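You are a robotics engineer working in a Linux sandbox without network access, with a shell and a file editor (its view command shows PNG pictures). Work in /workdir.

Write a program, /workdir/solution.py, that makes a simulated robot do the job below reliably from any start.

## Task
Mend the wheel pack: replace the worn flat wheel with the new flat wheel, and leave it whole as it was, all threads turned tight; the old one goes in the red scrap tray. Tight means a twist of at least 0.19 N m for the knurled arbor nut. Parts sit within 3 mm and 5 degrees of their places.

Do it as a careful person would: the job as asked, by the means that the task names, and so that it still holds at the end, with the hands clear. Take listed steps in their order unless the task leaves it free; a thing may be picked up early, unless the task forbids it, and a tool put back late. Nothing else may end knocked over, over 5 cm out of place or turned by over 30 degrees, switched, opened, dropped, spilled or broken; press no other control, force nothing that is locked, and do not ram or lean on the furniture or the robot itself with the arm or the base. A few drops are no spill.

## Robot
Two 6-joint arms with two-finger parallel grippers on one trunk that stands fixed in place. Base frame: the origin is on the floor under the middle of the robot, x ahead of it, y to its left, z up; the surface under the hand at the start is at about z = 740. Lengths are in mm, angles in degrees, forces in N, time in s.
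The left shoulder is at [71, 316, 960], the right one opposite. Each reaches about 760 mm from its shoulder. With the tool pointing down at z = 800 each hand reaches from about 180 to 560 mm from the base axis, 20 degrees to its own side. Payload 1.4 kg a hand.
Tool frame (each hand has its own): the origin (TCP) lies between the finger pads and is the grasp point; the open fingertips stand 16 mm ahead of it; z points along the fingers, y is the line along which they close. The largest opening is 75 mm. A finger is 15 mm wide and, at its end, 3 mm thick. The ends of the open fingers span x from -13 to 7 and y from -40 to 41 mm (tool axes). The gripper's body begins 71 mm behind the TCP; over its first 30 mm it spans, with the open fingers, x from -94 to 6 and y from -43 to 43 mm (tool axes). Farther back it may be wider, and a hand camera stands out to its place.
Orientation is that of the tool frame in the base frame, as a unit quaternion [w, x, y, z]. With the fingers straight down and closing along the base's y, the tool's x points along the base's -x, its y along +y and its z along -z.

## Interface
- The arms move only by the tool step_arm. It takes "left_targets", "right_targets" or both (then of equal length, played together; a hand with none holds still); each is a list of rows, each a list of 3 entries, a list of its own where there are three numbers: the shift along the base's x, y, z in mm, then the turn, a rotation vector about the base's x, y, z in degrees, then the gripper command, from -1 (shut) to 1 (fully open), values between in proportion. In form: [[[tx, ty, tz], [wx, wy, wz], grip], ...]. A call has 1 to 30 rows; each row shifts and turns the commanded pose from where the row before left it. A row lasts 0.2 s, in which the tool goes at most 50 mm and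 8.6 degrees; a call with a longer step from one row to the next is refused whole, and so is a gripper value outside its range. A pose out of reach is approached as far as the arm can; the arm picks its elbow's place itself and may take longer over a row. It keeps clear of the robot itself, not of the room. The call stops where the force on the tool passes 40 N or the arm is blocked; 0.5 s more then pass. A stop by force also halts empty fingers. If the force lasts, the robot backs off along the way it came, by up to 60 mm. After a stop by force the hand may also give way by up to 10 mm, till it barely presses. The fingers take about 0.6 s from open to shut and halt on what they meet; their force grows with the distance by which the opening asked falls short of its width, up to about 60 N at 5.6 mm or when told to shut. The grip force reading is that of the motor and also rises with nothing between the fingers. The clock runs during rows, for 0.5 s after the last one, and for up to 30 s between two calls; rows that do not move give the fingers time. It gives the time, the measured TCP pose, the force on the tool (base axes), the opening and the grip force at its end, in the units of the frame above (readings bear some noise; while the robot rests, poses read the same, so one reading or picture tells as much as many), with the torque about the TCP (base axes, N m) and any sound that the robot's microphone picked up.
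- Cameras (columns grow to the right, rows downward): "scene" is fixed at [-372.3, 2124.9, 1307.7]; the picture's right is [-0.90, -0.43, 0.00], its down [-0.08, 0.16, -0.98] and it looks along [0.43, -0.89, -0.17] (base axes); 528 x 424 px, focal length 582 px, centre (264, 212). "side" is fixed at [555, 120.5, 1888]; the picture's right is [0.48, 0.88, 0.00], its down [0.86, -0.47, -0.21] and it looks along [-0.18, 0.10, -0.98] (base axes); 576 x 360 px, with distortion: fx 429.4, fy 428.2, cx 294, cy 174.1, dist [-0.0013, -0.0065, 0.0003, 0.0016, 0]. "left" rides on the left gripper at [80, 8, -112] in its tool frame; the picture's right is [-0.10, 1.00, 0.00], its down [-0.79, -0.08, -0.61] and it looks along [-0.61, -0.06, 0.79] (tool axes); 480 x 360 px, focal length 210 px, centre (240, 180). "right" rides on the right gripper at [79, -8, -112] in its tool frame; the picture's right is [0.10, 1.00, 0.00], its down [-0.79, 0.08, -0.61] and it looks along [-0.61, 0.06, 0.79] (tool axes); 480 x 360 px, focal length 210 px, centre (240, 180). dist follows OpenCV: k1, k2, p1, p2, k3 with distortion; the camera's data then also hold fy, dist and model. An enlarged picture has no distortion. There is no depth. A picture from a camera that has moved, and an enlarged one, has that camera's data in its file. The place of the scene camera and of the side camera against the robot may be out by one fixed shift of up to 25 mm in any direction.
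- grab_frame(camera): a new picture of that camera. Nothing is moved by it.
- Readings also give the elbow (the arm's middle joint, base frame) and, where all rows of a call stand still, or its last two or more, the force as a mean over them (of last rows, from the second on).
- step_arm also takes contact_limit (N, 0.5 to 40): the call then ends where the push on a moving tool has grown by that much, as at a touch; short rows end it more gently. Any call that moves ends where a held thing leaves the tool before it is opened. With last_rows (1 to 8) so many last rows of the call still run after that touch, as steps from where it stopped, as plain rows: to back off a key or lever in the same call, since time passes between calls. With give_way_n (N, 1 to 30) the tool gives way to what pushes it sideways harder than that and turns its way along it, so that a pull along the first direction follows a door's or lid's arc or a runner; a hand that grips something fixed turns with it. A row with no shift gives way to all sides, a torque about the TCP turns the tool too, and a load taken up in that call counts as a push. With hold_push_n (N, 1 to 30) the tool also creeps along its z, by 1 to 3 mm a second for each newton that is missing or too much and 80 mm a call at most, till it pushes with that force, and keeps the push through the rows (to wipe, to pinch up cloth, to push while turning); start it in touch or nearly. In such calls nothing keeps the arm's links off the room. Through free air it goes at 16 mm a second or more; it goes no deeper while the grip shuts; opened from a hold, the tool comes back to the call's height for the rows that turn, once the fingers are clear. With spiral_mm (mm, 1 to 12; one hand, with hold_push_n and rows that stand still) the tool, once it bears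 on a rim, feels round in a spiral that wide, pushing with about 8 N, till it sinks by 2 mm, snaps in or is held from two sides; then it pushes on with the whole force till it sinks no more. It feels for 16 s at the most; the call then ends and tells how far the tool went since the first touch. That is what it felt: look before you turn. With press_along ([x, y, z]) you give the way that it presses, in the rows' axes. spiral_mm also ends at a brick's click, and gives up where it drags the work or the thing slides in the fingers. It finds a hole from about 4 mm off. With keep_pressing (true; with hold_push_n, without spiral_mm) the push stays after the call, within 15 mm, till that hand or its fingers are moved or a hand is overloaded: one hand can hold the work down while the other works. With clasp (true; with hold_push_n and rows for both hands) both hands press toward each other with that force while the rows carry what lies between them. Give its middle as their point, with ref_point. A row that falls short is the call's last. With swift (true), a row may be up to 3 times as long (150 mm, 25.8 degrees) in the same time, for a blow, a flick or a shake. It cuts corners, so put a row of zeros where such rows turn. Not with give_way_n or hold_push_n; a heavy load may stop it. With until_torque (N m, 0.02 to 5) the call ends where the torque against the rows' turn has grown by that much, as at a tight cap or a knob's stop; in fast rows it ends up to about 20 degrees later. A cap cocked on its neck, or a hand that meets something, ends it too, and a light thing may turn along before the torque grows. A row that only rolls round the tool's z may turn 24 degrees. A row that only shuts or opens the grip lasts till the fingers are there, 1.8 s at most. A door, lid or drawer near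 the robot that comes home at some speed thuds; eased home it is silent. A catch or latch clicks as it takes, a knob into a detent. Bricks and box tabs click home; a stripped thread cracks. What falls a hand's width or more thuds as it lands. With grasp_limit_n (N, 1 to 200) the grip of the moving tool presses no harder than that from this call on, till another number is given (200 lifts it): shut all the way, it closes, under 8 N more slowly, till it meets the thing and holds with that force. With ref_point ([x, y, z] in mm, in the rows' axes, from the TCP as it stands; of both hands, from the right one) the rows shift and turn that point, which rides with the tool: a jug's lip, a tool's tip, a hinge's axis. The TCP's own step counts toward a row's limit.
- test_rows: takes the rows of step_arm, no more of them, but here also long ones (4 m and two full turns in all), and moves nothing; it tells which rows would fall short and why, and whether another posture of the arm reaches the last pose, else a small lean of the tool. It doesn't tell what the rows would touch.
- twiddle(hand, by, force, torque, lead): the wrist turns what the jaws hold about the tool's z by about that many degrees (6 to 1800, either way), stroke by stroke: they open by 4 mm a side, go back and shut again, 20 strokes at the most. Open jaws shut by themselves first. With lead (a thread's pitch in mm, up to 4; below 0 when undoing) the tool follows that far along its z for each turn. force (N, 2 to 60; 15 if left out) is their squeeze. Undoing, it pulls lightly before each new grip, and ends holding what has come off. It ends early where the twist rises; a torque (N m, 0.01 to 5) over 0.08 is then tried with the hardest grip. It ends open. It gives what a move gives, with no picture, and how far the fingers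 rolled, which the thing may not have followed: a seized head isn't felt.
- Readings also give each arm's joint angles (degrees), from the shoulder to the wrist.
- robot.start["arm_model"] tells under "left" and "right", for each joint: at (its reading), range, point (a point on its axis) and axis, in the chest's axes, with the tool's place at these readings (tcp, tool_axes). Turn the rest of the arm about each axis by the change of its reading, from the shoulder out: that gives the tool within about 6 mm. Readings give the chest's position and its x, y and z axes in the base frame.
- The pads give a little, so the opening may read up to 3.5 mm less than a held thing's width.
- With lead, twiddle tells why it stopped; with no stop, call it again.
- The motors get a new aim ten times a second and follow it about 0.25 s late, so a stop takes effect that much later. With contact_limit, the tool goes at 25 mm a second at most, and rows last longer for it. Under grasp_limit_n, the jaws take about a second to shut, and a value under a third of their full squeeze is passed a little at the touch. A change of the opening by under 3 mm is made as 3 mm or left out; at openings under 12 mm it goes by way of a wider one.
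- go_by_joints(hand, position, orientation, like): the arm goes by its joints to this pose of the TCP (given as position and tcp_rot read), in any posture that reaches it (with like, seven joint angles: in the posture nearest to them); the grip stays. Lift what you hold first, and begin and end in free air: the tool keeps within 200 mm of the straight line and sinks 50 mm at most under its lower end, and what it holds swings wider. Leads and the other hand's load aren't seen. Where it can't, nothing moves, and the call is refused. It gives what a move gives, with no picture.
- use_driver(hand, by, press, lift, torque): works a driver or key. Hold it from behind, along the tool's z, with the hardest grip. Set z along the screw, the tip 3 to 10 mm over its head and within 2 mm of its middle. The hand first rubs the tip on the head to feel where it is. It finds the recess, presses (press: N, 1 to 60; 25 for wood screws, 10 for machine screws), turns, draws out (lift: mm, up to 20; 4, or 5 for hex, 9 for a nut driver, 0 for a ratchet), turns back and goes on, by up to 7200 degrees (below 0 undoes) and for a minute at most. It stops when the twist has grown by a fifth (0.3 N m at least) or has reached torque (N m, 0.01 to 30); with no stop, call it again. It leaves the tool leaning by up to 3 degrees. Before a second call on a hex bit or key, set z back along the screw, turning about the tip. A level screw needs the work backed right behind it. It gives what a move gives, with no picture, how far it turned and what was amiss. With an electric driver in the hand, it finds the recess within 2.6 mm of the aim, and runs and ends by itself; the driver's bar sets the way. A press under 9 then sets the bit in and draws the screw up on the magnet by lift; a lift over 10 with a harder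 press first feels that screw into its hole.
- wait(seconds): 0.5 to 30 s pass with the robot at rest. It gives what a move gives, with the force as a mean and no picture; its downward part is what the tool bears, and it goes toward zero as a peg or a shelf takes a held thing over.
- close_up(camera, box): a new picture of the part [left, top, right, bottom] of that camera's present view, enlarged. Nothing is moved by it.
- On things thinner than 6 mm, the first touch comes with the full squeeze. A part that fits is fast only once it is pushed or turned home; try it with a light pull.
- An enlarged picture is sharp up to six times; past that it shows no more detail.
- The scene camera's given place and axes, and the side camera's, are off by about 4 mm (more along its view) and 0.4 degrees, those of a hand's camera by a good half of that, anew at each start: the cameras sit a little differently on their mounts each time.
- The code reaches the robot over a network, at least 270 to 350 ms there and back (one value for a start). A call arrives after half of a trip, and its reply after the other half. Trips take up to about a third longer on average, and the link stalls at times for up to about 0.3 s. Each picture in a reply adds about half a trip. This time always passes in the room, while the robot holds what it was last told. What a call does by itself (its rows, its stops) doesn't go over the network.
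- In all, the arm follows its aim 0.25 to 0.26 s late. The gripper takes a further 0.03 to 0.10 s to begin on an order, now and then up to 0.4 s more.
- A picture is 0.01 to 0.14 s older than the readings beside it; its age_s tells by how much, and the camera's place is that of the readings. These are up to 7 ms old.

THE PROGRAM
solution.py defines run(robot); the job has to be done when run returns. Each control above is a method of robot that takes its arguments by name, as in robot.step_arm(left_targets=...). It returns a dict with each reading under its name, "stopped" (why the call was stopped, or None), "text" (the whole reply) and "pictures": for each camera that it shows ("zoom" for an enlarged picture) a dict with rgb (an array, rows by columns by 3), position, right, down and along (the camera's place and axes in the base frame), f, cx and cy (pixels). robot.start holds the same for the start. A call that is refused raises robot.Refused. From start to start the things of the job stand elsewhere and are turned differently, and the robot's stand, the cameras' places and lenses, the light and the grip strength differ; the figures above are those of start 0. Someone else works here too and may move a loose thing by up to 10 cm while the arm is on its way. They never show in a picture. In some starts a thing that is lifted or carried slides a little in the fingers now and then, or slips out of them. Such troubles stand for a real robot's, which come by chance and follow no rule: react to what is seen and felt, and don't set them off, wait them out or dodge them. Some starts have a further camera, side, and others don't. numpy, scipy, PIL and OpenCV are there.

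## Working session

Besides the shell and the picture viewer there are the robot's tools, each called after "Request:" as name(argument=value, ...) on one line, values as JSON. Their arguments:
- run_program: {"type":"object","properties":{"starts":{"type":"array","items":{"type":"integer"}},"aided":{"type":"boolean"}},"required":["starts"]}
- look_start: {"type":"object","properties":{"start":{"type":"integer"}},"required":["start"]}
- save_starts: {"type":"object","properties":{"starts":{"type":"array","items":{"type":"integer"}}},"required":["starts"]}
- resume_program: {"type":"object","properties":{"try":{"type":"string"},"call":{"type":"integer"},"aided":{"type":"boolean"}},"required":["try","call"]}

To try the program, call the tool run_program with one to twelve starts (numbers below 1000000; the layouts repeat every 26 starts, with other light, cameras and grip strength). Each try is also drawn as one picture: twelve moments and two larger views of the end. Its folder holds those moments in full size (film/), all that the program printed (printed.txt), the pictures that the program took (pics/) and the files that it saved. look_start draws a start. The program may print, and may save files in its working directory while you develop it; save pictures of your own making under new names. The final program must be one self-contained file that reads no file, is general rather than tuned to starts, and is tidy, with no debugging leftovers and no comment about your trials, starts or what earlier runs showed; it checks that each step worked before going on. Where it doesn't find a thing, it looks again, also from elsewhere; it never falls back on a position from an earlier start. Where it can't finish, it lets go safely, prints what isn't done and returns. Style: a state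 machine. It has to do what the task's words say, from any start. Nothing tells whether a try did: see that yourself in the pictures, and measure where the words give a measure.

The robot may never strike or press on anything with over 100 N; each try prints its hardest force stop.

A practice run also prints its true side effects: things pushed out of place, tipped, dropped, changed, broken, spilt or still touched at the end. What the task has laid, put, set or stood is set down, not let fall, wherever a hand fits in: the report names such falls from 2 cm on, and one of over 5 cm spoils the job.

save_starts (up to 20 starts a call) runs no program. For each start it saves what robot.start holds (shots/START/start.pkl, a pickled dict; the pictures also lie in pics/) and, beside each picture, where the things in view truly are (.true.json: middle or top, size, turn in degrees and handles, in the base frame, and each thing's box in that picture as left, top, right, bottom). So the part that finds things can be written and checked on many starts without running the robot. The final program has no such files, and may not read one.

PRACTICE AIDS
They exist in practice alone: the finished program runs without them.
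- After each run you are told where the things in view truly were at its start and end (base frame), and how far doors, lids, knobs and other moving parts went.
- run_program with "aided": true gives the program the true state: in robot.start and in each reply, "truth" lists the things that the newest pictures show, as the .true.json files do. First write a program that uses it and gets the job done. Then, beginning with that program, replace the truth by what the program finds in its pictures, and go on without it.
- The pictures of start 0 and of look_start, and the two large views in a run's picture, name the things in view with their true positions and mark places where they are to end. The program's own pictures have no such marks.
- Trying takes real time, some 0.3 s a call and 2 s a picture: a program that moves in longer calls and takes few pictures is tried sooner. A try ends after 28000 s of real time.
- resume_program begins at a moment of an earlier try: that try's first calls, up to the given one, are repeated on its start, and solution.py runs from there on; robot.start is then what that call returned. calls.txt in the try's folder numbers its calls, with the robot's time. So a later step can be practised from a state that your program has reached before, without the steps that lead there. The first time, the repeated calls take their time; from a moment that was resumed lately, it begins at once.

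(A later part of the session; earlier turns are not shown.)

View /workdir/v/a.png

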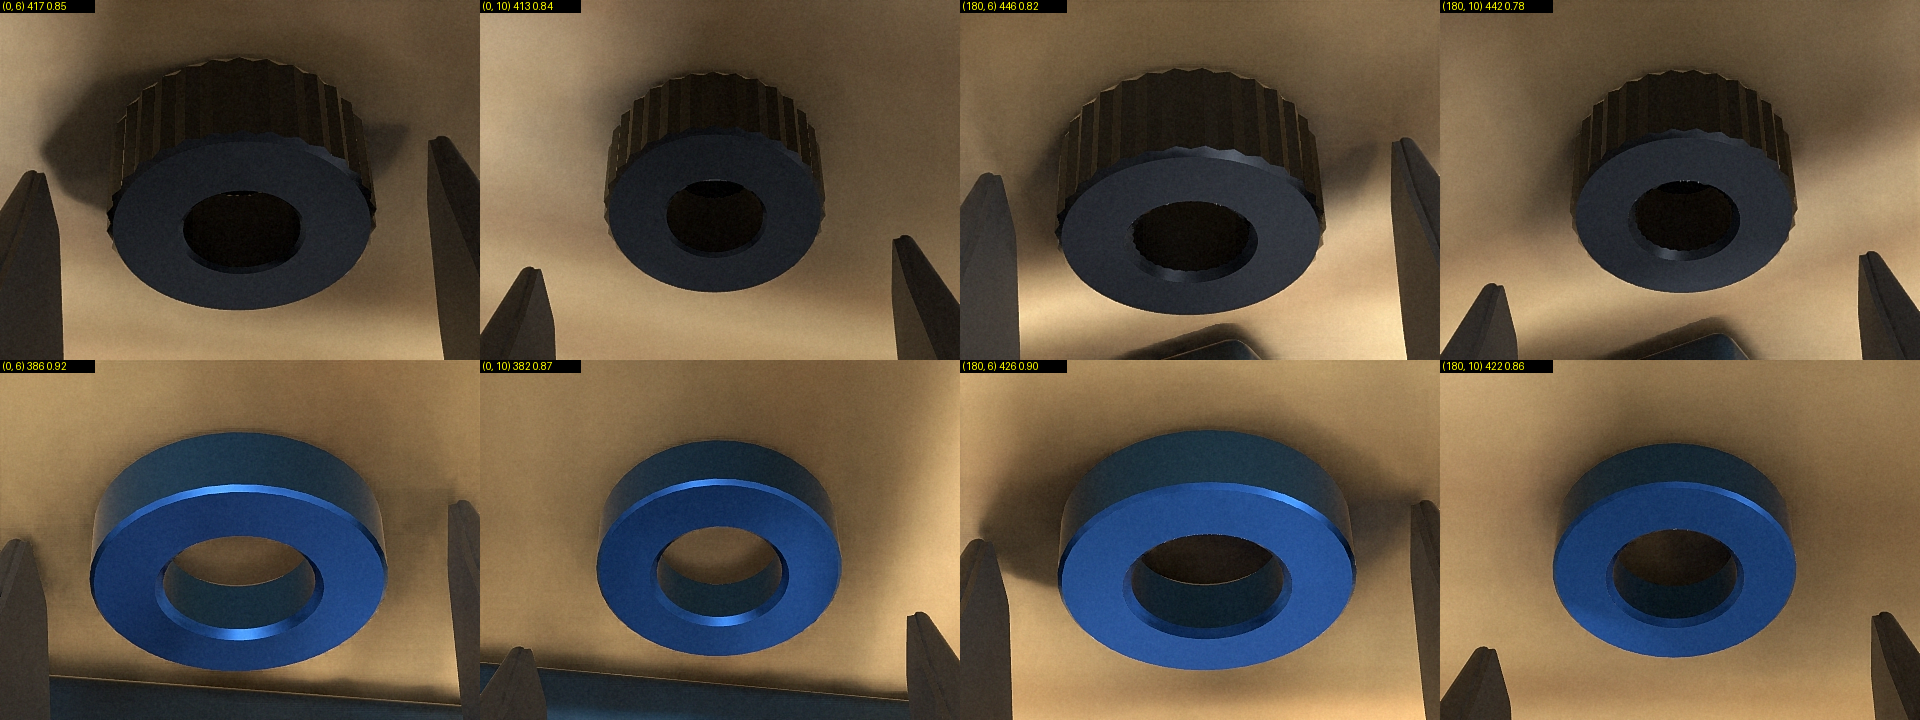

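```bash
cd /workdir && ls && wc -l src/*.py && cat src/05_head.py src/10_geometry.py src/20_shapes.py
```

```text
__pycache__
_exp.py
build.sh
bundle.pkl
bundle.py
dev.py
dev0.py
devtail.py
ed.py
exp1.py
exp_drop.py
exp_full.py
exp_survey.py
exp_tight.py
fingfit.py
kin.py
land.py
lg.sh
mkresume.py
mont.py
mountstat.py
mp.py
mv.py
pic.py
pics
runs
sf.py
shots
slips.py
solution.py
src
src_014
src_016
st.sh
start0
summ.py
t.py
t2.py
traytest.py
v
    7 src/05_head.py
  108 src/10_geometry.py
  197 src/20_shapes.py
  219 src/30_vision.py
  106 src/35_table.py
  236 src/40_hand.py
  747 src/50_job.py
    3 src/90_run.py
 1623 total
"""Replaces the worn flat wheel of the wheel pack and scraps the old one.

The arms' readings are some millimetres and degrees off, so every grip and
every fit is steered by the hand's own camera: the known shapes of the things
are laid on the edges in its picture. The work is a state machine (class Job).
"""

from functools import cached_property

import cv2
import numpy as np
from scipy import ndimage
from scipy.spatial.transform import Rotation


class Setback(Exception):
    """A step didn't work. The job takes stock and tries again."""


# --------------------------------------------------------------------------
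# Geometry. Poses are 4 x 4 matrices; lengths in mm, angles in degrees.
# --------------------------------------------------------------------------

TABLE = 740.0
UP = np.array([0.0, 0.0, 1.0])
FINGERS_DOWN = np.diag([-1.0, 1.0, -1.0])
norm = np.linalg.norm
inverse = np.linalg.inv


def turn(vector):
    return cv2.Rodrigues(np.radians(np.asarray(vector, float)))[0]


def turn_vector(matrix):
    return np.degrees(Rotation.from_matrix(matrix).as_rotvec())


def pose(position=(0, 0, 0), rotation=None):
    T = np.eye(4)
    T[:3, 3] = position
    if rotation is not None:
        T[:3, :3] = rotation
    return T


def squared(T):
    """T with its axes made square again."""
    return pose(T[:3, 3], Rotation.from_matrix(T[:3, :3]).as_matrix())


def apply(T, points):
    return np.asarray(points, float) @ T[:3, :3].T + T[:3, 3]


def unit(v):
    return v / np.maximum(norm(v, axis=-1, keepdims=True), 1e-12)


def angle_between(a, b):
    return float(np.degrees(np.arctan2(norm(np.cross(a, b)), np.dot(a, b))))


def turn_onto(a, b):
    """The smallest rotation that takes direction a to direction b."""
    return turn(unit(np.cross(a, b)) * angle_between(a, b))


def attitude(heading, lean):
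    """Tool axes with level jaws and the fingers leaning out from straight down."""
    return turn([0, 0, heading]) @ turn([0, -lean, 0]) @ FINGERS_DOWN


def shifted(T, shift):
    return pose(T[:3, 3] + shift, T[:3, :3])


def stepped(T, shift, rotation):
    return pose(T[:3, 3] + shift, turn(rotation) @ T[:3, :3])


def way_between(a, b):
    """The shift and the turn that lead from pose a to pose b."""
    return b[:3, 3] - a[:3, 3], turn_vector(b[:3, :3] @ a[:3, :3].T)


def around(T, radius, low, high):
    """Points on a drum that stands at T."""
    a = np.radians(np.arange(0, 360, 30))
    return apply(T, np.vstack([np.c_[radius * np.cos(a), radius * np.sin(a), z + 0 * a] for z in (low, high)]))


def standing(place, height=0.0):
    """The upright pose over a place on the table."""
    return pose([place[0], place[1], TABLE + height])


def unspun(T):
    """The pose of a round thing, without the turn about its own axis."""
    return pose(T[:3, 3], turn_onto(UP, T[:3, 2]))


def apart(a, b):
    """The distance between two poses, seen from above."""
    return norm(a[:2, 3] - b[:2, 3])


def heading_of(T):
    return np.degrees(np.arctan2(-T[0, 1], T[1, 1]))


def tilt(T):
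    return angle_between(UP, T[:3, 2])


# --------------------------------------------------------------------------
# Shapes of the things. Each has its origin in the middle of its underside.
# --------------------------------------------------------------------------

class Shape:
    """Edges to look for in a picture, and solids that can hide them."""

    def __init__(self):
        self.circles = []   # (x, y, z, radius)
        self.lines = []     # (from, to)
        self.barrels = []   # (from, to, radius): round faces, seen by their outline
        self.cones = []     # (low, high, radius at low, radius at high, radius of the bore): solid
        self.boxes = []     # (low corner, high corner): solid
        self.by_outline = False
        self.play = 0.4         # how far its edges in a picture may lie from these
        self.least_shown = 0.0  # the share of its edges that a picture has to have in view

    @property
    def is_round(self):
        return not self.lines and not self.boxes

    def spun(self, T, step):
        """The poses that look different as the shape is turned in steps where it stands."""
        return [T] if self.is_round else [T @ pose(rotation=turn([0, 0, a])) for a in range(0, 180, step)]

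    def rings(self, *rings):
        self.circles += [(0, 0, z, r) for r, z in rings]
        return self

    def drum(self, radius, low, high, bore=0.0):
        self.barrels.append((UP * low, UP * high, radius))
        return self.cone(low, high, radius, radius, bore)

    def cone(self, low, high, r_low, r_high, bore=0.0):
        self.cones.append((low, high, r_low, r_high, bore))
        return self

    def box(self, low, high):
        self.boxes.append((np.array(low, float), np.array(high, float)))
        return self

    def frame(self, x, y, z, corner, radius):
        """Four rounded edges that run round a rectangle, without its corners."""
        for s in (-1, 1):
            self.barrels.append((np.array([s * x, corner - y, z]), np.array([s * x, y - corner, z]), radius))
            self.barrels.append((np.array([corner - x, s * y, z]), np.array([x - corner, s * y, z]), radius))
        return self

    def add(self, other, lift=0.0):
        self.circles += [(x, y, z + lift, r) for x, y, z, r in other.circles]
        self.lines += [(a + UP * lift, b + UP * lift) for a, b in other.lines]
        self.barrels += [(a + UP * lift, b + UP * lift, r) for a, b, r in other.barrels]
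        self.cones += [(a + lift, b + lift, *radii) for a, b, *radii in other.cones]
        self.boxes += [(a + UP * lift, b + UP * lift) for a, b in other.boxes]
        return self

    def edges(self, eye, spacing):
        """Points on the edges that the shape doesn't hide from eye, and their tangents."""
        runs = []
        for x, y, z, r in self.circles:
            a = np.linspace(0, 2 * np.pi, max(12, int(2 * np.pi * r / spacing)), endpoint=False)
            c, s = np.cos(a), np.sin(a)
            runs.append((np.c_[x + r * c, y + r * s, z + 0 * a], np.c_[-s, c, 0 * a]))
        lines = list(self.lines)
        for a, b, r in self.barrels:
            across = np.cross(unit(b - a), eye - a)
            toward = min(1.0, r / max(norm(across), 1e-6))
            for side in (-1, 1):
                out = r * (toward * unit(np.cross(across, b - a)) + side * np.sqrt(1 - toward ** 2) * unit(across))
                lines.append((a + out, b + out))
        for a, b in lines:
            a, b = np.array(a, float), np.array(b, float)
            n = max(1, int(norm(b - a) / spacing))
            runs.append((a + np.outer((np.arange(n) + 0.5) / n, b - a), np.tile(unit(b - a), (n, 1))))
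        points = np.vstack([p for p, _ in runs])
        tangents = np.vstack([t for _, t in runs])
        seen = ~self.hides(points, eye, -0.4)
        if self.by_outline:
            seen &= ~self.hides(points, 2 * points - eye, -0.4)
        return points[seen], tangents[seen]

    def hides(self, points, eye, margin):
        """Whether the solids, grown by margin, stand between eye and each point."""
        ray = eye - points
        ray = np.where(np.abs(ray) < 1e-6, 1e-6, ray)
        hidden = np.zeros(len(points), bool)
        for low, high, r_low, r_high, bore in self.cones:
            ta = (low - abs(margin) - points[:, 2]) / ray[:, 2]
            tb = (high + margin - points[:, 2]) / ray[:, 2]
            t0, t1 = np.maximum(np.minimum(ta, tb), 0), np.minimum(np.maximum(ta, tb), 1)
            nearest = -np.sum(points[:, :2] * ray[:, :2], 1) / np.sum(ray[:, :2] ** 2, 1)
            p = points + ray * np.array([t0, t1, np.clip(nearest, t0, t1)])[..., None]
            r, wall = np.hypot(p[..., 0], p[..., 1]), np.interp(p[..., 2], [low, high], [r_low, r_high])
            hidden |= (t0 < t1) & (r < wall + margin).any(0) & (r > bore - margin).any(0)
        for low, high in self.boxes:
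            ta, tb = (low - margin - points) / ray, (high + margin - points) / ray
            hidden |= np.maximum(np.minimum(ta, tb).max(1), 0) < np.minimum(np.maximum(ta, tb).min(1), 1)
        return hidden


class Thing(Shape):
    """Something on the table. band is the ring that bears its colour: inner radius, outer radius, height."""

    def __init__(self, name, colour, band, radius, height):
        super().__init__()
        self.name, self.colour, self.band, self.radius, self.height = name, colour, band, radius, height
        self.grip_level, self.least_shown = None, 0.6
        self.good_fit = 0.53 if radius > 30 else 0.62   # the share of its edges that a picture has to bear out

    def hub(self, foot, grip_level):
        """Adds the bored boss that makes a part's top. The fingertips reach down to grip_level on it."""
        self.grip_level, top = grip_level, self.height
        self.rings((BORE + 1, top), (BORE, top - 1), (BORE, 1), (19.35, top), (20, top - 0.65), (20, foot))
        return self.drum(20, foot, top, BORE)


def flat_wheel(name, colour):
    wheel = Thing(name, colour, (43, 50, 10), 50, 21).hub(9.8, 12)
    return wheel.rings((50, 0), (50, 9.8), (43, 9.8)).drum(50, 0, 9.8, BORE)


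def bevel_wheel():
    wheel = Thing("bevel wheel", "brown", (36, 44, 7), 45, 18).hub(8, 10)
    return wheel.rings((45, 0), (41, 8), (36, 8)).cone(0, 8, 45, 41, BORE)


def dish_wheel():
    wheel = Thing("dish wheel", "red", (37, 40, 8.8), 40, 16).hub(5.8, 8)
    return wheel.rings((40, 8.8), (37, 8.8), (33, 5.8)).cone(0, 5.8, 31, 37, BORE).cone(5.8, 8.8, 37, 40, 37)


def arbor_nut():
    nut = Thing("knurled arbor nut", "dark", (9, 18, 12), 19, 16)
    nut.grip_level = 4.5
    return nut.rings((18.7, 1.1), (18.7, 15.1), (18, 16), (8.9, 16), (8.25, 15.4)).drum(18.8, 0.5, 15.8, 8.25)


def scrap_tray():
    tray = Thing("red scrap tray", "red", (0, 82, 10), 98, 22)
    tray.by_outline, tray.least_shown, tray.play, tray.good_fit = True, 0.35, 1.2, 0.65
    a = np.radians(np.add.outer([0, 90, 180, 270], [0.1, 30, 60, 89.9]).ravel())
    rim = np.c_[60 * np.sign(np.cos(a)) + 10 * np.cos(a), 65 * np.sign(np.sin(a)) + 10 * np.sin(a), 0 * a]
    for z in (0.8, 21.4):
        tray.lines += zip(rim + UP * z, np.roll(rim, 1, 0) + UP * z)
    for x, y in ((69.8, 66), (67, 72), (61, 74.8)):
        tray.box((-x, -y, 0.8), (x, y, 21.4))
    return tray


BORE = 10.2
SEAT = 44.0
SHOULDER = 107.0
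ARBOR_TOP = 119.0
PITCH = 1.5
TRAY_FLOOR = 4.0

NEW = flat_wheel("new flat wheel", "green")
WORN = flat_wheel("worn flat wheel", "dark")
BEVEL = bevel_wheel()
SPACER = Thing("thick spacer", "blue", (12, 19, 9), 20, 10).hub(0.65, 2.5)
THIN_SPACER = Thing("thin spacer", None, None, 20, 8).hub(0.65, None)
DISH = dish_wheel()
NUT = arbor_nut()
TRAY = scrap_tray()
WORN_PACK = [WORN, BEVEL, SPACER, DISH, NUT]
MENDED_PACK = [NEW, BEVEL, SPACER, DISH, NUT]


def top_of(parts):
    return SEAT + sum(part.height for part in parts)


def stand_with(parts):
    """The bolted-down stand with these parts on its arbor, lowest first."""
    stand = Thing("wheel pack", "blue", (45, 70, 14), 85, 125)
    stand.least_shown = 0.2
    stand.frame(52.2, 62.1, 10.6, 3, 2.6).frame(52.2, 62.1, 2.6, 3, 2.6).box((-54, -64, 0.8), (54, 64, 12.4))
    stand.circles += [(x, y, z, r) for x in (-42.1, 42.1) for y in (-52.1, 52.1) for z, r in ((14.2, 5.45), (16.6, 3.25))]
    stand.rings((29, 13.9), (29, 18.25), (27.5, 20), (25, 20), (25, 35.3), (24.4, 36))
    stand.drum(29, 14, 18.25).drum(25, 20, 35.3).add(THIN_SPACER, SEAT - THIN_SPACER.height)
    stand.drum(10, SEAT, SHOULDER).drum(7.8, SHOULDER + 2, ARBOR_TOP - 1.5).rings((10, SHOULDER), (6.2, ARBOR_TOP))
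    for i, part in enumerate(parts):
        stand.add(part, top_of(parts[:i]))
    return stand


def fingers_at(opening):
    """The outline of both fingers as their camera sees it, in tool axes."""
    corners = [(-28.1, 0, -13), (-5.5, 0, 13), (5.5, 0, 13), (5.5, 2.8, 13.9),
               (5.9, 2.9, 12), (6.2, 7.55, -14.7), (6.6, 14.9, -33)]
    fingers = Shape()
    for side in (-1, 1):
        chain = [(x, side * (opening / 2 + y), z) for x, y, z in corners]
        fingers.lines += list(zip(chain, chain[1:]))
    return fingers
```

```bash
cd /workdir && cat src/50_job.py | head -420
```

```text
# --------------------------------------------------------------------------
# The job. Each state is a method that does one step, checks it and gives
# the next state.
# --------------------------------------------------------------------------

LEAN = 18.0
NUT_LEAN = 15.0
STEEPEST_AT_ARBOR = 27.0
STEEPEST = 48.0
NUT_LOOSE = ARBOR_TOP - 1       # the level at which the nut rests on the thread's tip
TIGHT = 0.19
TIGHTEN_TO = TIGHT + 0.4        # the reading also holds the wrist's own friction
MOST_SETBACKS = 8              # in a row
MOST_STEPS = 250
TIPS = [pose(UP * tip / 2, turn(turn([0, 0, a]) @ [tip, 0, 0])) for tip, every in ((14, 60), (28, 45)) for a in range(0, 360, every)]


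def grip_on(part, T, heading, lean):
    """The tool's pose for gripping the hub of a part that lies at T."""
    R = attitude(heading, lean)
    behind = np.interp(lean, [LEAN, 45], [4.0, 0.0])
    tip = UP * part.grip_level - turn([0, 0, heading]) @ [behind, 0, 0]
    return unspun(T) @ pose(tip - R @ FINGERTIP, R)


def holding_at(hand, T, heading):
    """The tool's pose that brings the held part upright to the place of T, with this heading."""
    R = FINGERS_DOWN @ turn_onto(hand.in_hand[:3, 2], -UP)
    R = turn([0, 0, heading - heading_of(R)]) @ R
    return pose(T[:3, 3] - R @ hand.in_hand[:3, 3], R)


class Job:
    def __init__(self, robot):
        self.robot = robot
        self.hands = [Hand(robot, "left"), Hand(robot, "right")]
        self.main = self.hands[0]       # the hand that works at the arbor
        self.table = TableMap()
        self.stand = None               # the stand's pose
        self.stack = list(WORN_PACK)    # the parts on the arbor, lowest first
        self.places = {}                # the poses of the loose things
        self.strays = {}                # where each part that got away was last
        self.sweep = {-1: 95, 1: 95}    # how far the main hand can turn the nut to either side
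        self.calibrated = set()
        self.twist = 0.0                # the twist that the nut has been given
        self.scrapped = self.misthreaded = self.inspected = False
        self.steps = self.setbacks = 0

    def run(self, state):
        while state:
            self.steps += 1
            try:
                following = state()
            except (Setback, self.robot.Refused) as setback:
                print(f"Setback in {state.__name__}: {setback}.")
                self.setbacks += 1
                following = self.recover if self.setbacks < 2 * MOST_SETBACKS else self.report
            else:
                if state not in (self.plan, self.recover, self.survey):
                    self.setbacks = 0
            state = following

    # ---- States ----------------------------------------------------------

    def survey(self):
        """Finds the pack, the tray and every part that should lie on the table, and maps the table."""
        for hand in self.hands:
            if hand not in self.calibrated:
                self.calibrate(hand)
        self.stand = self.search(stand_with(self.stack))
        self.main = self.nearest_hand(self.stand)
        for thing in self.missing():
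            if thing.is_round and not self.table.top.any():
                self.map_table()
            self.places[thing] = self.search(thing)
        self.map_table()
        return self.plan

    def plan(self):
        """Chooses the next step from where the things are."""
        hand = self.carrier()
        if self.setbacks >= MOST_SETBACKS or self.steps > MOST_STEPS:
            return self.give_up
        if hand and self.setbacks >= 2:
            return self.set_down
        if hand and hand.part is WORN and TRAY in self.places and self.heading_for_tray(hand) is not None:
            return self.scrap
        if hand is self.main and hand.part is self.next_on_arbor() and self.holds_squarely(hand):
            return self.slip_on
        if hand:
            return self.set_down
        if self.strays:
            return self.trace
        if self.missing() or not self.table.top.any():
            return self.survey
        if self.in_the_way():
            return self.pick_up
        if WORN in self.stack or (NUT in self.stack and self.misthreaded):
            return self.unscrew if NUT in self.stack else self.pull_off
        if NUT in self.stack and self.twist < TIGHTEN_TO:
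            return self.screw_on
        return self.pick_up if self.loose_parts() else self.inspect

    def unscrew(self):
        """Turns the nut off, stroke by stroke, till a light pull lifts it."""
        hand = self.main
        self.twist = 0.0
        start, end = self.go_to_nut()
        for _ in range(int(10 * 360 / (end - start))):
            level = self.grip_nut(start)
            hand.move(*self.arc(level, end, PITCH))
            level = min(NUT_LOOSE, level + PITCH * (end - start) / 360)
            if level > NUT_LOOSE - 1.0 and hand.pulls_free():
                self.misthreaded = False
                self.lift_off(NUT_LEAN)
                return self.plan
            self.swing_round(level, start)
        raise Setback("the nut doesn't come off")

    def pull_off(self):
        """Lifts the topmost part off the arbor."""
        hand, heading = self.main, self.go_over_arbor(LEAN)
        hand.move(self.grip_on_arbor(self.top_level() + 3, heading, LEAN), step=12)
        self.close_on(hand, self.stack[-1], lambda: self.grip_on_arbor(self.top_level(), heading, LEAN))
        self.lift_off(LEAN)
        return self.plan

    def set_down(self):
        """Lays the held part on the table: where the other hand reaches it too, if that has to carry it on."""
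        hand = self.carrier()
        part, taker = hand.part, self.user_of(hand.part)
        for _ in range(4):
            choice = (taker is not hand and self.free_place(hand, taker)) or self.free_place(hand)
            if not choice:
                raise Setback(f"no room for the {part.name}")
            place, heading = choice
            self.travel(hand, holding_at(hand, standing(place, 40), heading))
            hand.study_load()
            if self.is_bare(hand, place):
                break
        else:
            raise Setback(f"no bare place for the {part.name}")
        self.places[part] = self.lay(hand, standing(place), heading)
        self.relocate(hand, part, 12)
        return self.plan

    def scrap(self):
        """Lays the worn wheel in the middle of the tray."""
        hand = self.carrier()
        heading, expected = self.heading_for_tray(hand), self.places[TRAY]
        far, near = (turn([0, 0, heading]) @ offset for offset in ([-35, 0, 55], [-20, 0, 38]))
        self.travel(hand, holding_at(hand, shifted(expected, far), heading))
        hand.study_load()
        for span, offset in ((40, near), (10, UP * 32)):
            if apart(self.relocate(hand, TRAY, span), expected) > 25:
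                return self.plan
            hand.move(holding_at(hand, shifted(self.places[TRAY], offset), heading), step=15)
        self.lay(hand, shifted(self.places[TRAY], UP * TRAY_FLOOR), heading)
        self.check_scrapped()
        return self.plan

    def pick_up(self):
        """Takes the part that is due from the table, with the hand that needs it if that one reaches it."""
        part = self.in_the_way() or self.next_from_table()
        choice = self.choose_grip(part)
        if not choice:
            del self.places[part]
            raise Setback(f"the {part.name} is out of reach")
        hand, heading, lean = choice
        hand.jaws = READY_OPENING
        expected = self.places[part]
        self.travel(hand, self.within_reach(hand, shifted(grip_on(part, expected, heading, lean), UP * 65)))
        for span, height in ((45, 22), (10, 1)):
            if apart(self.relocate(hand, part, span), expected) > 25:
                return self.plan
            hand.move(shifted(grip_on(part, self.places[part], heading, lean), UP * height), step=10)
        self.close_on(hand, part, lambda: grip_on(part, self.relocate(hand, part, 6), heading, lean))
        place = self.places.pop(part)
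        hand.part, hand.in_hand = part, inverse(grip_on(part, place, heading, lean)) @ place
        self.table.vacate(place[:3, 3], part.radius + 10)
        hand.move(shifted(hand.pose, UP * 36), step=8)
        hand.study_load()
        return self.plan

    def slip_on(self):
        """Lines the held part up with the arbor and lowers it to its seat; the nut goes onto the thread's tip."""
        hand, part = self.main, self.main.part
        heading = self.stroke()[1] - 25 if part is NUT else hand.bearing(self.stand)
        seat = NUT_LOOSE if part is NUT else top_of(self.stack)
        self.travel(hand, holding_at(hand, self.on_arbor(ARBOR_TOP + 18), heading))
        hand.study_load()
        self.sight_stand(self.stack, 20)
        self.line_up(ARBOR_TOP + 4, heading, 0.7 if part is NUT else 1.1)
        self.push_down(seat, heading)
        if part is NUT:
            return self.start_thread
        hand.let_go()
        self.stack.append(part)
        hand.move(shifted(hand.pose, UP * 15), step=10)
        self.top_level()
        return self.plan

    def start_thread(self):
        """Gives the nut its first stroke under a light push, and lets go only if the thread has taken."""
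        hand = self.main
        headings = np.arange(heading_of(hand.pose), self.stroke()[0], -6)
        hand.move(*[holding_at(hand, self.on_arbor(NUT_LOOSE - 4), heading) for heading in headings])
        threaded = hand.pose
        if hand.pulls_free():
            raise Setback("the nut's thread didn't take")
        hand.move(threaded)
        hand.let_go()
        self.stack.append(NUT)
        return self.plan

    def screw_on(self):
        """Runs the nut down its thread till it is near its seat or gets stiff."""
        end, start = self.go_to_nut(clockwise=True)
        lead, seat = PITCH * (start - end) / 360, top_of(self.stack[:-1])
        for _ in range(int(10 * 360 / (start - end))):
            level = self.grip_nut(start)
            if level < seat + lead + 0.5 or self.main.move(*self.arc(level, end, PITCH), until_torque=0.35):
                return self.tighten
            self.swing_round(level - lead, start)
        self.misthreaded = True
        raise Setback("the nut doesn't run down its thread")

    def tighten(self):
        """Turns the gripped nut home in short steps, feeling the twist after each."""
        hand, (end, start), seat = self.main, self.stroke(), top_of(self.stack[:-1])
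        level = self.top_level()
        for _ in range(6):
            while heading_of(hand.pose) > end + 10 and hand.torque < TIGHTEN_TO:
                step = 10 if hand.torque < TIGHT else 2
                hand.move(*self.arc(level, heading_of(hand.corrected(hand.aim)) - step), swing=4)
            twist = hand.torque
            hand.let_go()
            if twist >= TIGHTEN_TO:
                break
            self.swing_round(level, start)
            level = self.grip_nut(start)
        else:
            raise Setback("the nut doesn't get tight")
        if self.top_level() > seat + 1.0:
            self.misthreaded = True
            raise Setback("the nut has jammed above its seat")
        self.twist = twist
        return self.plan

    def inspect(self):
        """Looks the mended pack and the tray over, and leaves the hands clear."""
        hand = self.main
        self.go_over_arbor(LEAN)
        if self.top_level() > top_of(self.stack[:-1]) + 1.5:
            self.twist = 0.0
            raise Setback("the nut is off its seat")
        self.check_scrapped()
        for hand in self.hands:
            self.withdraw(hand)
        self.inspected = True
        return self.report

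    def recover(self):
        """After a setback: notes a part that got away, opens empty jaws and lifts the hands clear."""
        for hand in self.hands:
            if hand.part and not hand.grips_hub:
                self.strays[hand.part], hand.part = hand.held, None
            if hand.jaws == 0 and not hand.part:
                hand.let_go()
            lowest = hand.held if hand.part else hand.pose @ pose(FINGERTIP)
            at_arbor = self.stand is not None and apart(lowest, self.stand) < 30
            rise = TABLE + (ARBOR_TOP + 18 if at_arbor else 45) - lowest[2, 3]
            if rise > 0:
                hand.move(self.within_reach(hand, shifted(hand.pose, UP * rise)), step=6)
        return self.survey if self.setbacks % 3 == 0 and not self.carrier() and not self.strays else self.plan

    def trace(self):
        """Looks for a thing that got away. A part that has dropped onto the arbor is taken off again."""
        thing, last = next(iter(self.strays.items()))
        seated = thing.is_round and apart(last, self.stand) < 80 and self.is_seated(thing)
        seen = None if seated else self.look_closely(thing, last)
        del self.strays[thing]
        if seated:
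            return self.unscrew if thing is NUT else self.pull_off
        if seen is not None:
            self.places[thing] = seen
        return self.plan

    def give_up(self):
        """Lays down what is still held and takes the hands away."""
        hand = self.carrier()
        if hand:
            place, heading = self.free_place(hand) or (hand.held[:2, 3], heading_of(hand.pose))
            rest = standing(place, self.table.at(self.table.heights(self.things(), 20), place))
            self.travel(hand, holding_at(hand, shifted(rest, UP * 40), heading))
            self.lay(hand, rest, heading)
        for hand in self.hands:
            self.withdraw(hand)
        return self.report

    def report(self):
        undone = [f"the {part.name} isn't on the arbor" for part in MENDED_PACK if part not in self.stack]
        undone += ["the nut hasn't been tightened"] * (self.twist < TIGHTEN_TO)
        undone += ["the worn wheel isn't in the scrap tray"] * (not self.scrapped)
        undone += ["the last check is missing"] * (not self.inspected)
        if undone:
            print("Not done: " + "; ".join(undone) + ".")
        else:
            print(f"Done: the pack is mended, its nut read {self.twist:.2f} N m, and the worn wheel is in the tray.")

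    # ---- What is where ---------------------------------------------------

    def other(self, hand):
        return self.hands[1 - self.hands.index(hand)]

    def carrier(self):
        return next((hand for hand in self.hands if hand.part), None)

    def nearest_hand(self, T):
        return min(self.hands, key=lambda hand: norm(hand.arm.base[:2] - T[:2, 3]))

    def user_of(self, part):
        """The hand that has to bring this part to its last place."""
        return self.nearest_hand(self.places[TRAY]) if part is WORN and TRAY in self.places else self.main

    def holds_squarely(self, hand):
        """Whether the part sits in the fingers at a lean that suits the work at the arbor."""
        return angle_between(hand.in_hand[:3, 2], attitude(0, LEAN + 2)[2]) < 12

    def loose_parts(self):
        """The parts that are neither on the arbor, in a hand nor scrapped."""
        taken = self.stack + [hand.part for hand in self.hands] + [WORN] * self.scrapped
        return [part for part in MENDED_PACK + [WORN] if part not in taken]

    def missing(self):
        return [thing for thing in [TRAY] + self.loose_parts() if thing not in self.places]

    def next_on_arbor(self):
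        return None if WORN in self.stack or NUT in self.stack else MENDED_PACK[len(self.stack)]

    def next_from_table(self):
        """The worn wheel is scrapped at once if the tray's hand reaches it, else after the pack is mended."""
        if not self.scrapped and self.user_of(WORN) in (self.choose_grip(WORN) or ()):
            return WORN
        return self.next_on_arbor() or WORN

    def lies_free(self, thing, T):
        """Whether the thing lies flat at T, on nothing but the table."""
        return tilt(T) < 10 and abs(T[2, 3] - TABLE) < 35 and all(
            apart(T, where) > thing.radius + min(other.radius, 60) - 5
            for other, where in self.things() if other.name != thing.name)

    def in_the_way(self):
        """A part that has come to lie on or against something else, and can be gripped there."""
        for part in self.loose_parts():
            if not self.lies_free(part, self.places[part]) and self.choose_grip(part):
                if not any(apart(self.places[part], T) < part.radius + other.radius and T[2, 3] > self.places[part][2, 3] + 2
                           for other, T in self.places.items() if other is not TRAY):
                    return part
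        return None

    def things(self):
        fixed = [] if self.stand is None else [(stand_with(self.stack), self.stand)]
        return fixed + list(self.places.items())

    def blockers(self, hand, thing):
        """What may stand between the hand's camera and this thing."""
        return hand.load + [(other, T) for other, T in self.things() if other.name != thing.name and other is not TRAY]

    # ---- Looking ---------------------------------------------------------

    def lookouts(self, hand):
        """Poses from which the hand's camera overlooks the table. The hand rests in the first."""
        return [pose([x, hand.outward * y, z], attitude(hand.outward * heading, lean)) for x, y, z, heading, lean in
                ((300, 320, 1020, -12, 24), (250, 370, 1000, 8, 8), (330, 220, 1010, -35, 22), (420, 260, 1000, -10, 26),
                 (380, 480, 1000, 10, 22))]

    def calibrate(self, hand):
        """Learns how the hand's camera sits, and how it renders the table's colour."""
        for lookout in self.lookouts(hand):
            self.travel(hand, lookout)
            if hand.find_own_fingers():
                hand.wood = hand.look().tone_of_wood()
                self.calibrated.add(hand)
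                return
        raise Setback(f"the {hand.side} camera doesn't show its fingers")

    def overview(self, hand, lookout):
        """The view from a lookout, put right by the pack or the tray, whichever is on the hand's side."""
        self.travel(hand, lookout)
        landmark, known = self.things()[0] if hand is self.main else (TRAY, self.places[TRAY])
        seen = self.recognise(hand, landmark, [known], 50)
        if seen is not None:
            hand.take_bearing(seen, known)
        return hand.look()

    def map_table(self):
        views = [self.overview(hand, lookout) for hand in self.hands for lookout in self.lookouts(hand)[1::-1]]
        self.table.draw(views, self.things())

    def search(self, thing):
        """Looks for a thing all over the table, from one lookout after another, and makes sure of it from near by."""
        for lookouts in zip(*map(self.lookouts, self.hands)):
            for hand, lookout in zip(self.hands, lookouts):
                self.travel(hand, lookout)
                seen = self.spot(hand, thing)
                if seen is not None:
                    seen = self.look_closely(thing, seen)
                if seen is not None:
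                    return seen
        raise Setback(f"the {thing.name} is nowhere to be seen")

    def look_closely(self, thing, last):
        """Looks for a thing round the place where it was last, from three sides. Gives its pose, or None."""
        hand = self.nearest_hand(last)
        hand.jaws = FULL_OPENING
        for heading in hand.bearing(last) + np.array([0, 50, -50]):
            over = standing(last[:3, 3], 195)[:3, 3] - turn([0, 0, heading]) @ [100, 0, 0]
            self.travel(hand, self.within_reach(hand, pose(over, attitude(heading, LEAN))))
            seen = self.spot(hand, thing, last, 40)
```

```bash
cd /workdir && cat src/50_job.py | tail -n +421; cat src/90_run.py
```

```text
            if seen is not None:
                return seen
        return None

    def spot(self, hand, thing, last=None, span=0):
        """The pose of a thing, from where the hand is, or None. One that lies free also corrects the hand's readings."""
        for guesses, width in self.guesses(hand, thing, last, span):
            seen = self.recognise(hand, thing, guesses, width)
            if seen is not None:
                return hand.level_by(seen) if not thing.is_round or self.lies_free(thing, seen) else seen
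        return None

    def guesses(self, hand, thing, last, span):
        """How a thing may lie: as it lay last; else where its colour shows, flat, raised or tipped."""
        if last is not None:
            yield [last] if hand.part else thing.spun(last, 90), span
        view = hand.look()
        places = [standing(place) for place in self.table.likely_places(view, thing, self.blockers(hand, thing), last)]
        for place in places[:6 if thing.is_round else 3]:
            yield thing.spun(place, 12), 35
        if last is not None and thing.is_round:
            for place in [place for place in places if apart(place, last) < 250][:3]:
                ray = view.camera[:3, 3] - place[:3, 3]
                yield [place @ tip for tip in TIPS] + [shifted(place, ray * rise / ray[2]) for rise in (25, 50, 75, 100)], 40

    def recognise(self, hand, thing, guesses, span):
        """The pose of the thing near one of the guesses, or None."""
        view, others = hand.look_at(thing, guesses[0], span), self.blockers(hand, thing)
        if thing.by_outline:
            view.keep_outlines(thing.colour)
        seen, support = best_of(view.find(thing, T, span, others, sway=8.0 if span > 30 else 4.0) for T in guesses)
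        if span > 10:
            seen, support = view.find(thing, seen, 8, others)
        likely = tilt(seen) < 50 and -50 < seen[2, 3] - TABLE < 140 and self.table.at(self.table.ground, seen[:3, 3])
        return seen if likely and support > thing.good_fit and view.has_colour(thing, seen, others) else None

    def relocate(self, hand, thing, span):
        """Looks anew at a loose thing, which someone may have moved, and gives its pose."""
        last = self.places.pop(thing)
        seen = self.spot(hand, thing, last, span)
        if seen is None or apart(seen, last) > 25:
            self.table.vacate(last[:3, 3], thing.radius + 10)
        if seen is None:
            self.strays[thing] = last
            raise Setback(f"the {thing.name} isn't where it was")
        self.places[thing] = seen
        return seen

    def is_bare(self, hand, place):
        """Whether the table shows bare round the held part as it hovers over this place."""
        view = hand.look()
        edges, shown = self.table.lay_out(view, view.sharp_edges(), 0, hand.load)
        edges &= ndimage.binary_erosion(shown, iterations=2) & (self.table.distance(place) < max(hand.part.radius, FINGER_ROOM) + 4)
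        if edges.sum() < 4:
            return True
        self.table.bare &= ~ndimage.binary_dilation(edges, iterations=3)
        return False

    def check_scrapped(self):
        self.scrapped = False
        last = self.places.pop(TRAY)
        tray = self.look_closely(TRAY, last)
        if tray is None:
            raise Setback("the tray isn't where it was")
        self.places[TRAY] = tray
        wheel = self.recognise(self.nearest_hand(last), WORN, [shifted(tray, UP * TRAY_FLOOR)], 20)
        if wheel is None or apart(wheel, tray) > 30 or tilt(wheel) > 8:
            self.strays[WORN] = tray
            raise Setback("the worn wheel doesn't lie flat in the tray")
        self.scrapped = True

    def sight_stand(self, parts, span, others=()):
        """Corrects the main hand's readings by the stand with these parts on it. Gives the view."""
        hand, shape = self.main, stand_with(parts)
        as_read = hand.pose @ inverse(hand.read) @ self.stand
        for guess, width, sway in ((self.stand, span, 2.0), (self.stand, 40, 5.0), (as_read, 40, 5.0)):
            view = hand.look_at(stand_with(self.stack), guess, width)
            seen, support = view.find(shape, guess, width, hand.load + list(others), sway=sway)
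            if support > shape.good_fit:
                hand.trim(seen, self.stand)
                view.camera = hand.pose @ hand.mount
                return view
        raise Setback("the pack doesn't look as it should")

    def top_level(self):
        """The height over the table of the topmost part, which has to show on its seat or its thread."""
        part, seat = self.stack[-1], top_of(self.stack[:-1])
        if part is NUT:
            view = self.sight_stand(self.stack[:-1], 8, [(NUT, self.on_arbor(z)) for z in (seat, ARBOR_TOP)])
        else:
            view = self.sight_stand(self.stack, 8)
        levels = np.arange(seat - 1.6, (NUT_LOOSE if part is NUT else seat) + 1.7, 0.2)
        level, support = best_of((z, view.support(part, inverse(view.camera) @ self.on_arbor(z), (), 0.9)) for z in levels)
        if support < part.good_fit or not view.has_colour(part, self.on_arbor(level)):
            self.strays[self.stack.pop()] = self.on_arbor(seat)
            raise Setback(f"the {part.name} doesn't show in its place on the arbor")
        return level

    def is_seated(self, part):
        """Whether a part that got away has dropped into its place on the arbor. If so, it counts to the stack."""
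        below = list(self.stack)
        try:
            self.stack = below + [part]
            self.go_over_arbor(LEAN)
            self.top_level()
        except Setback:
            self.stack = below
        return part in self.stack

    # ---- Choosing places and grips ---------------------------------------

    def headroom(self, goal, heights):
        """How far the fingers and the camera stay above the things on the table at this pose."""
        fingers, camera = apply(goal, FINGER_POINTS), apply(goal, CAMERA_POINTS)
        under = self.table.at(heights, fingers)
        gaps = np.r_[(fingers[:, 2] - under)[under > 0], camera[:, 2] - self.table.at(heights, camera)]
        return gaps.min() - TABLE

    def suits(self, hand, goal, heights, spare):
        return (self.headroom(goal, heights) > spare and hand.margin(goal) > spare
                and hand.margin(shifted(goal, UP * 45)) > spare / 2)

    def stance(self, hand, part, T, steepest, heights, spare):
        """The heading and the least lean with which the hand can grip the part at T, or None."""
        if norm(T[:2, 3] - hand.arm.base[:2]) < 530 + 4 * steepest:
            for lean in np.arange(NUT_LEAN if part is NUT else LEAN, steepest + 1, 3):
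                for heading in hand.bearing(T) + np.array([0, 15, -15, 30, -30, 50, -50, 75, -75]):
                    if self.suits(hand, grip_on(part, T, heading, lean), heights, spare):
                        return heading, lean
        return None

    def choose_grip(self, part):
        """The hand, heading and lean for a loose part: its user's if possible, and with room to spare. Else None."""
        user = self.user_of(part)
        other = self.other(user)
        for hand, steepest, berth in ((user, STEEPEST_AT_ARBOR, 24), (user, STEEPEST_AT_ARBOR, 12), (user, STEEPEST, 12),
                                      (other, STEEPEST, 24), (other, STEEPEST, 12), (user, STEEPEST, 0), (other, STEEPEST, 0)):
            heights = self.table.heights(self.things(), berth, without=part)
            stance = self.stance(hand, part, self.places[part], steepest, heights, berth / 2)
            if stance:
                return (hand, *stance)
        return None

    def heading_for(self, hand, T, heights, spare=10):
        """A heading with which the hand can lay its part at T, or None."""
        headings = hand.bearing(T) + np.array([0, 15, -15, 30, -30, 50, -50])
        return next((h for h in headings if self.suits(hand, holding_at(hand, T, h), heights, spare)), None)

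    def heading_for_tray(self, hand):
        return self.heading_for(hand, self.places[TRAY], self.table.heights(self.things(), 12, without=TRAY), 4)

    def free_place(self, hand, taker=None):
        """A bare place for the held part, and the heading to lay it with. The taker has to reach it too."""
        part, things = hand.part, self.things()
        spare = self.table.room(things) - max(part.radius, FINGER_ROOM)
        heights = self.table.heights(things, 20)
        wish = np.array([400.0, 0.0]) if taker else hand.arm.base[:2] + [380, hand.outward * 130]
        cost = self.table.distance(wish) - 4 * np.minimum(spare, 30) + 500 * (spare < 14)
        usable = (spare > 6) & np.all([self.table.distance(h.arm.base) < 620 for h in (hand, taker or hand)], 0)
        usable[np.any(np.indices(usable.shape) % 4, 0)] = False
        for place in self.table.xy[usable][np.argsort(cost[usable])][:150]:
            heading = self.heading_for(hand, standing(place), heights)
            if heading is not None and (not taker or self.stance(taker, part, standing(place), STEEPEST_AT_ARBOR, heights, 12)):
                return place, heading
        return None

    # ---- Moving ----------------------------------------------------------

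    def withdraw(self, hand):
        self.travel(hand, self.lookouts(hand)[0], alone=False)

    def travel(self, hand, goal, alone=True):
        """Goes to the goal above whatever stands between, keeping a held part low. The other hand makes way first."""
        if alone:
            self.withdraw(self.other(hand))
        start = hand.pose
        way, rotation = way_between(start, goal)
        if norm(way) < 45 and norm(rotation) < 8 and goal[2, 3] > TABLE + 220:
            return
        heights, underside = np.minimum(self.table.heights(self.things(), 28), 150), hand.underside()
        count = int(max(norm(way) / 24, norm(rotation) / 8)) + 2
        path = [stepped(start, share * way, share * rotation) for share in np.linspace(0, 1, count)]
        levels = []
        for T in path:
            points = apply(T, underside)
            clear = T[2, 3] + 18 + (TABLE + self.table.at(heights, points) - points[:, 2]).max()
            levels.append(max(clear, min(start[2, 3], goal[2, 3]) if hand.part else T[2, 3]))
        levels = ndimage.maximum_filter1d(levels, 3)
        levels = np.minimum(np.maximum.accumulate(levels), np.maximum.accumulate(levels[::-1])[::-1])
        path = [self.within_reach(hand, shifted(T, UP * (level - T[2, 3]))) for T, level in zip(path, levels)]
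        hand.move(*path, goal, step=28 if hand.part else 40)

    def within_reach(self, hand, T):
        """T, with the fingers leaning out, or else drawn toward the shoulder, as far as it takes to reach it."""
        outward = unit((T[:3, 3] - hand.arm.base) * [1, 1, 0])
        options = (stepped(T, -outward * max(0, 6 * (k - 4)), np.cross(outward, UP) * 2 * min(k, 4)) for k in range(25))
        return next((option for option in options if hand.margin(option) > 1), T)

    def close_on(self, hand, part, sight_grip):
        """Looks and corrects till the open jaws stand round the hub, then shuts them."""
        for attempt in range(6):
            grip = sight_grip()
            off = grip[:3, 3] - hand.pose[:3, 3]
            if norm(off / [1.6, 1.6, 1.0]) < 1 + 0.3 * attempt:
                if hand.shut():
                    return
                break
            if norm(off) > 10:
                break
            hand.move(grip, fine=True)
        raise Setback(f"no hold on the {part.name}")

    def lay(self, hand, T, heading):
        """Lowers the held part at T till it bears, lets go and lifts the hand. Gives the part's pose."""
        hand.move(holding_at(hand, shifted(T, UP * 16), heading), step=10)
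        free = hand.lag[2]
        for depth in range(0, 32, 4):
            hand.move(holding_at(hand, shifted(T, -UP * depth), heading), step=4)
            if hand.lag[2] > min(free, 2) + 3.5:
                break
        else:
            raise Setback(f"the {hand.part.name} meets nothing to rest on")
        laid = hand.held
        hand.let_go()
        hand.move(shifted(hand.pose, UP * 30), step=12)
        return laid

    # ---- Work at the arbor -----------------------------------------------

    def on_arbor(self, level):
        return standing(self.stand[:3, 3], level)

    def grip_on_arbor(self, level, heading, lean):
        return grip_on(self.stack[-1], self.on_arbor(level), heading, lean)

    def go_over_arbor(self, lean):
        """Brings the open jaws over the arbor, and gives their heading."""
        hand, heading = self.main, self.main.bearing(self.stand)
        hand.jaws = READY_OPENING
        level = ARBOR_TOP + (26 if NUT in self.stack else 10)
        self.travel(hand, self.within_reach(hand, self.grip_on_arbor(level, heading, lean)))
        return heading

    def lift_off(self, lean):
        """Draws the gripped part up and clear of the arbor."""
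        hand = self.main
        hand.part = self.stack.pop()
        hand.in_hand = inverse(grip_on(hand.part, pose(), 0, lean))
        hand.move(shifted(hand.pose, UP * (TABLE + ARBOR_TOP + 8 - hand.held[2, 3])), step=6)
        hand.move(holding_at(hand, self.on_arbor(ARBOR_TOP + 16), hand.bearing(self.stand)))
        hand.study_load()
        self.sight_stand(self.stack, 8)

    def sight_load(self):
        """The pose of the held part, measured against the stand."""
        self.main.study_load()
        self.sight_stand(self.stack, 6)
        return self.main.held

    def line_up(self, level, heading, tolerance):
        """Brings the held part onto the arbor's axis at this level."""
        hand = self.main
        for attempt in range(7):
            hand.move(holding_at(hand, self.on_arbor(level), heading), step=5, fine=True)
            held = self.sight_load()
            if apart(held, self.stand) < tolerance + 0.2 * attempt and tilt(held) < 1.5 + 0.2 * attempt:
                return
        raise Setback(f"the {hand.part.name} doesn't line up with the arbor")

    def push_down(self, seat, heading):
        """Lowers the held part along the arbor to its seat."""
        hand = self.main
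        level = hand.held[2, 3] - TABLE
        for _ in range(7):
            entering = level > SHOULDER - 3
            hand.move(holding_at(hand, self.on_arbor(max(seat - 3, level - (12 if entering else 20))), heading), step=3, fine=level > SHOULDER + 2)
            before, level = level, self.sight_load()[2, 3] - TABLE
            blocked = level > before - 2
            if level < seat + (4.0 if blocked else 1.5):
                return
            if blocked:
                break
        raise Setback(f"the {hand.part.name} doesn't go down the arbor")

    def stroke(self):
        """The least and the greatest heading at which the main hand reaches the nut with ease."""
        hand, bearing = self.main, self.main.bearing(self.stand)
        for way in self.sweep:
            while self.sweep[way] > 30 and any(
                    hand.margin(grip_on(NUT, self.on_arbor(level), bearing + way * self.sweep[way], NUT_LEAN)) < 5
                    for level in (SHOULDER, ARBOR_TOP + 8)):
                self.sweep[way] -= 5
        return [bearing + way * sweep for way, sweep in self.sweep.items()]

    def go_to_nut(self, clockwise=False):
        """Sets the open jaws round the nut, ready for a stroke. Gives the stroke's ends."""
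        hand = self.main
        if apart(hand.pose, self.stand) > 12 or hand.pose[2, 3] > TABLE + ARBOR_TOP + 25:
            heading = self.go_over_arbor(NUT_LEAN)
            hand.move(self.grip_on_arbor(self.top_level() + 2, heading, NUT_LEAN), step=10)
        level, ends = self.top_level(), self.stroke()
        self.swing_round(level + 1, ends[clockwise])
        return ends

    def arc(self, level, end, pitch=0.0, swing=8.0):
        """Grips on the nut from the hand's heading to another, rising with the thread's pitch."""
        start = heading_of(self.main.corrected(self.main.aim))
        headings = np.linspace(start, end, int(abs(end - start) / swing) + 2)[1:]
        return [self.grip_on_arbor(level + pitch * (h - start) / 360, h, NUT_LEAN) for h in headings]

    def grip_nut(self, heading):
        """Grips the nut, and gives its level."""
        level = self.top_level()
        self.main.move(self.grip_on_arbor(level, heading, NUT_LEAN))
        if not self.main.shut():
            raise Setback("no hold on the nut")
        return level

    def swing_round(self, level, heading):
        """Opens the jaws and takes them round the nut to this heading."""
        hand = self.main
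        if hand.lag[2] < -3:
            hand.move(hand.pose)
        hand.jaws = READY_OPENING + 6
        hand.move(*self.arc(level, heading, swing=14), swing=20, first=1, swift=True)


def run(robot):
    job = Job(robot)
    job.run(job.survey)
```

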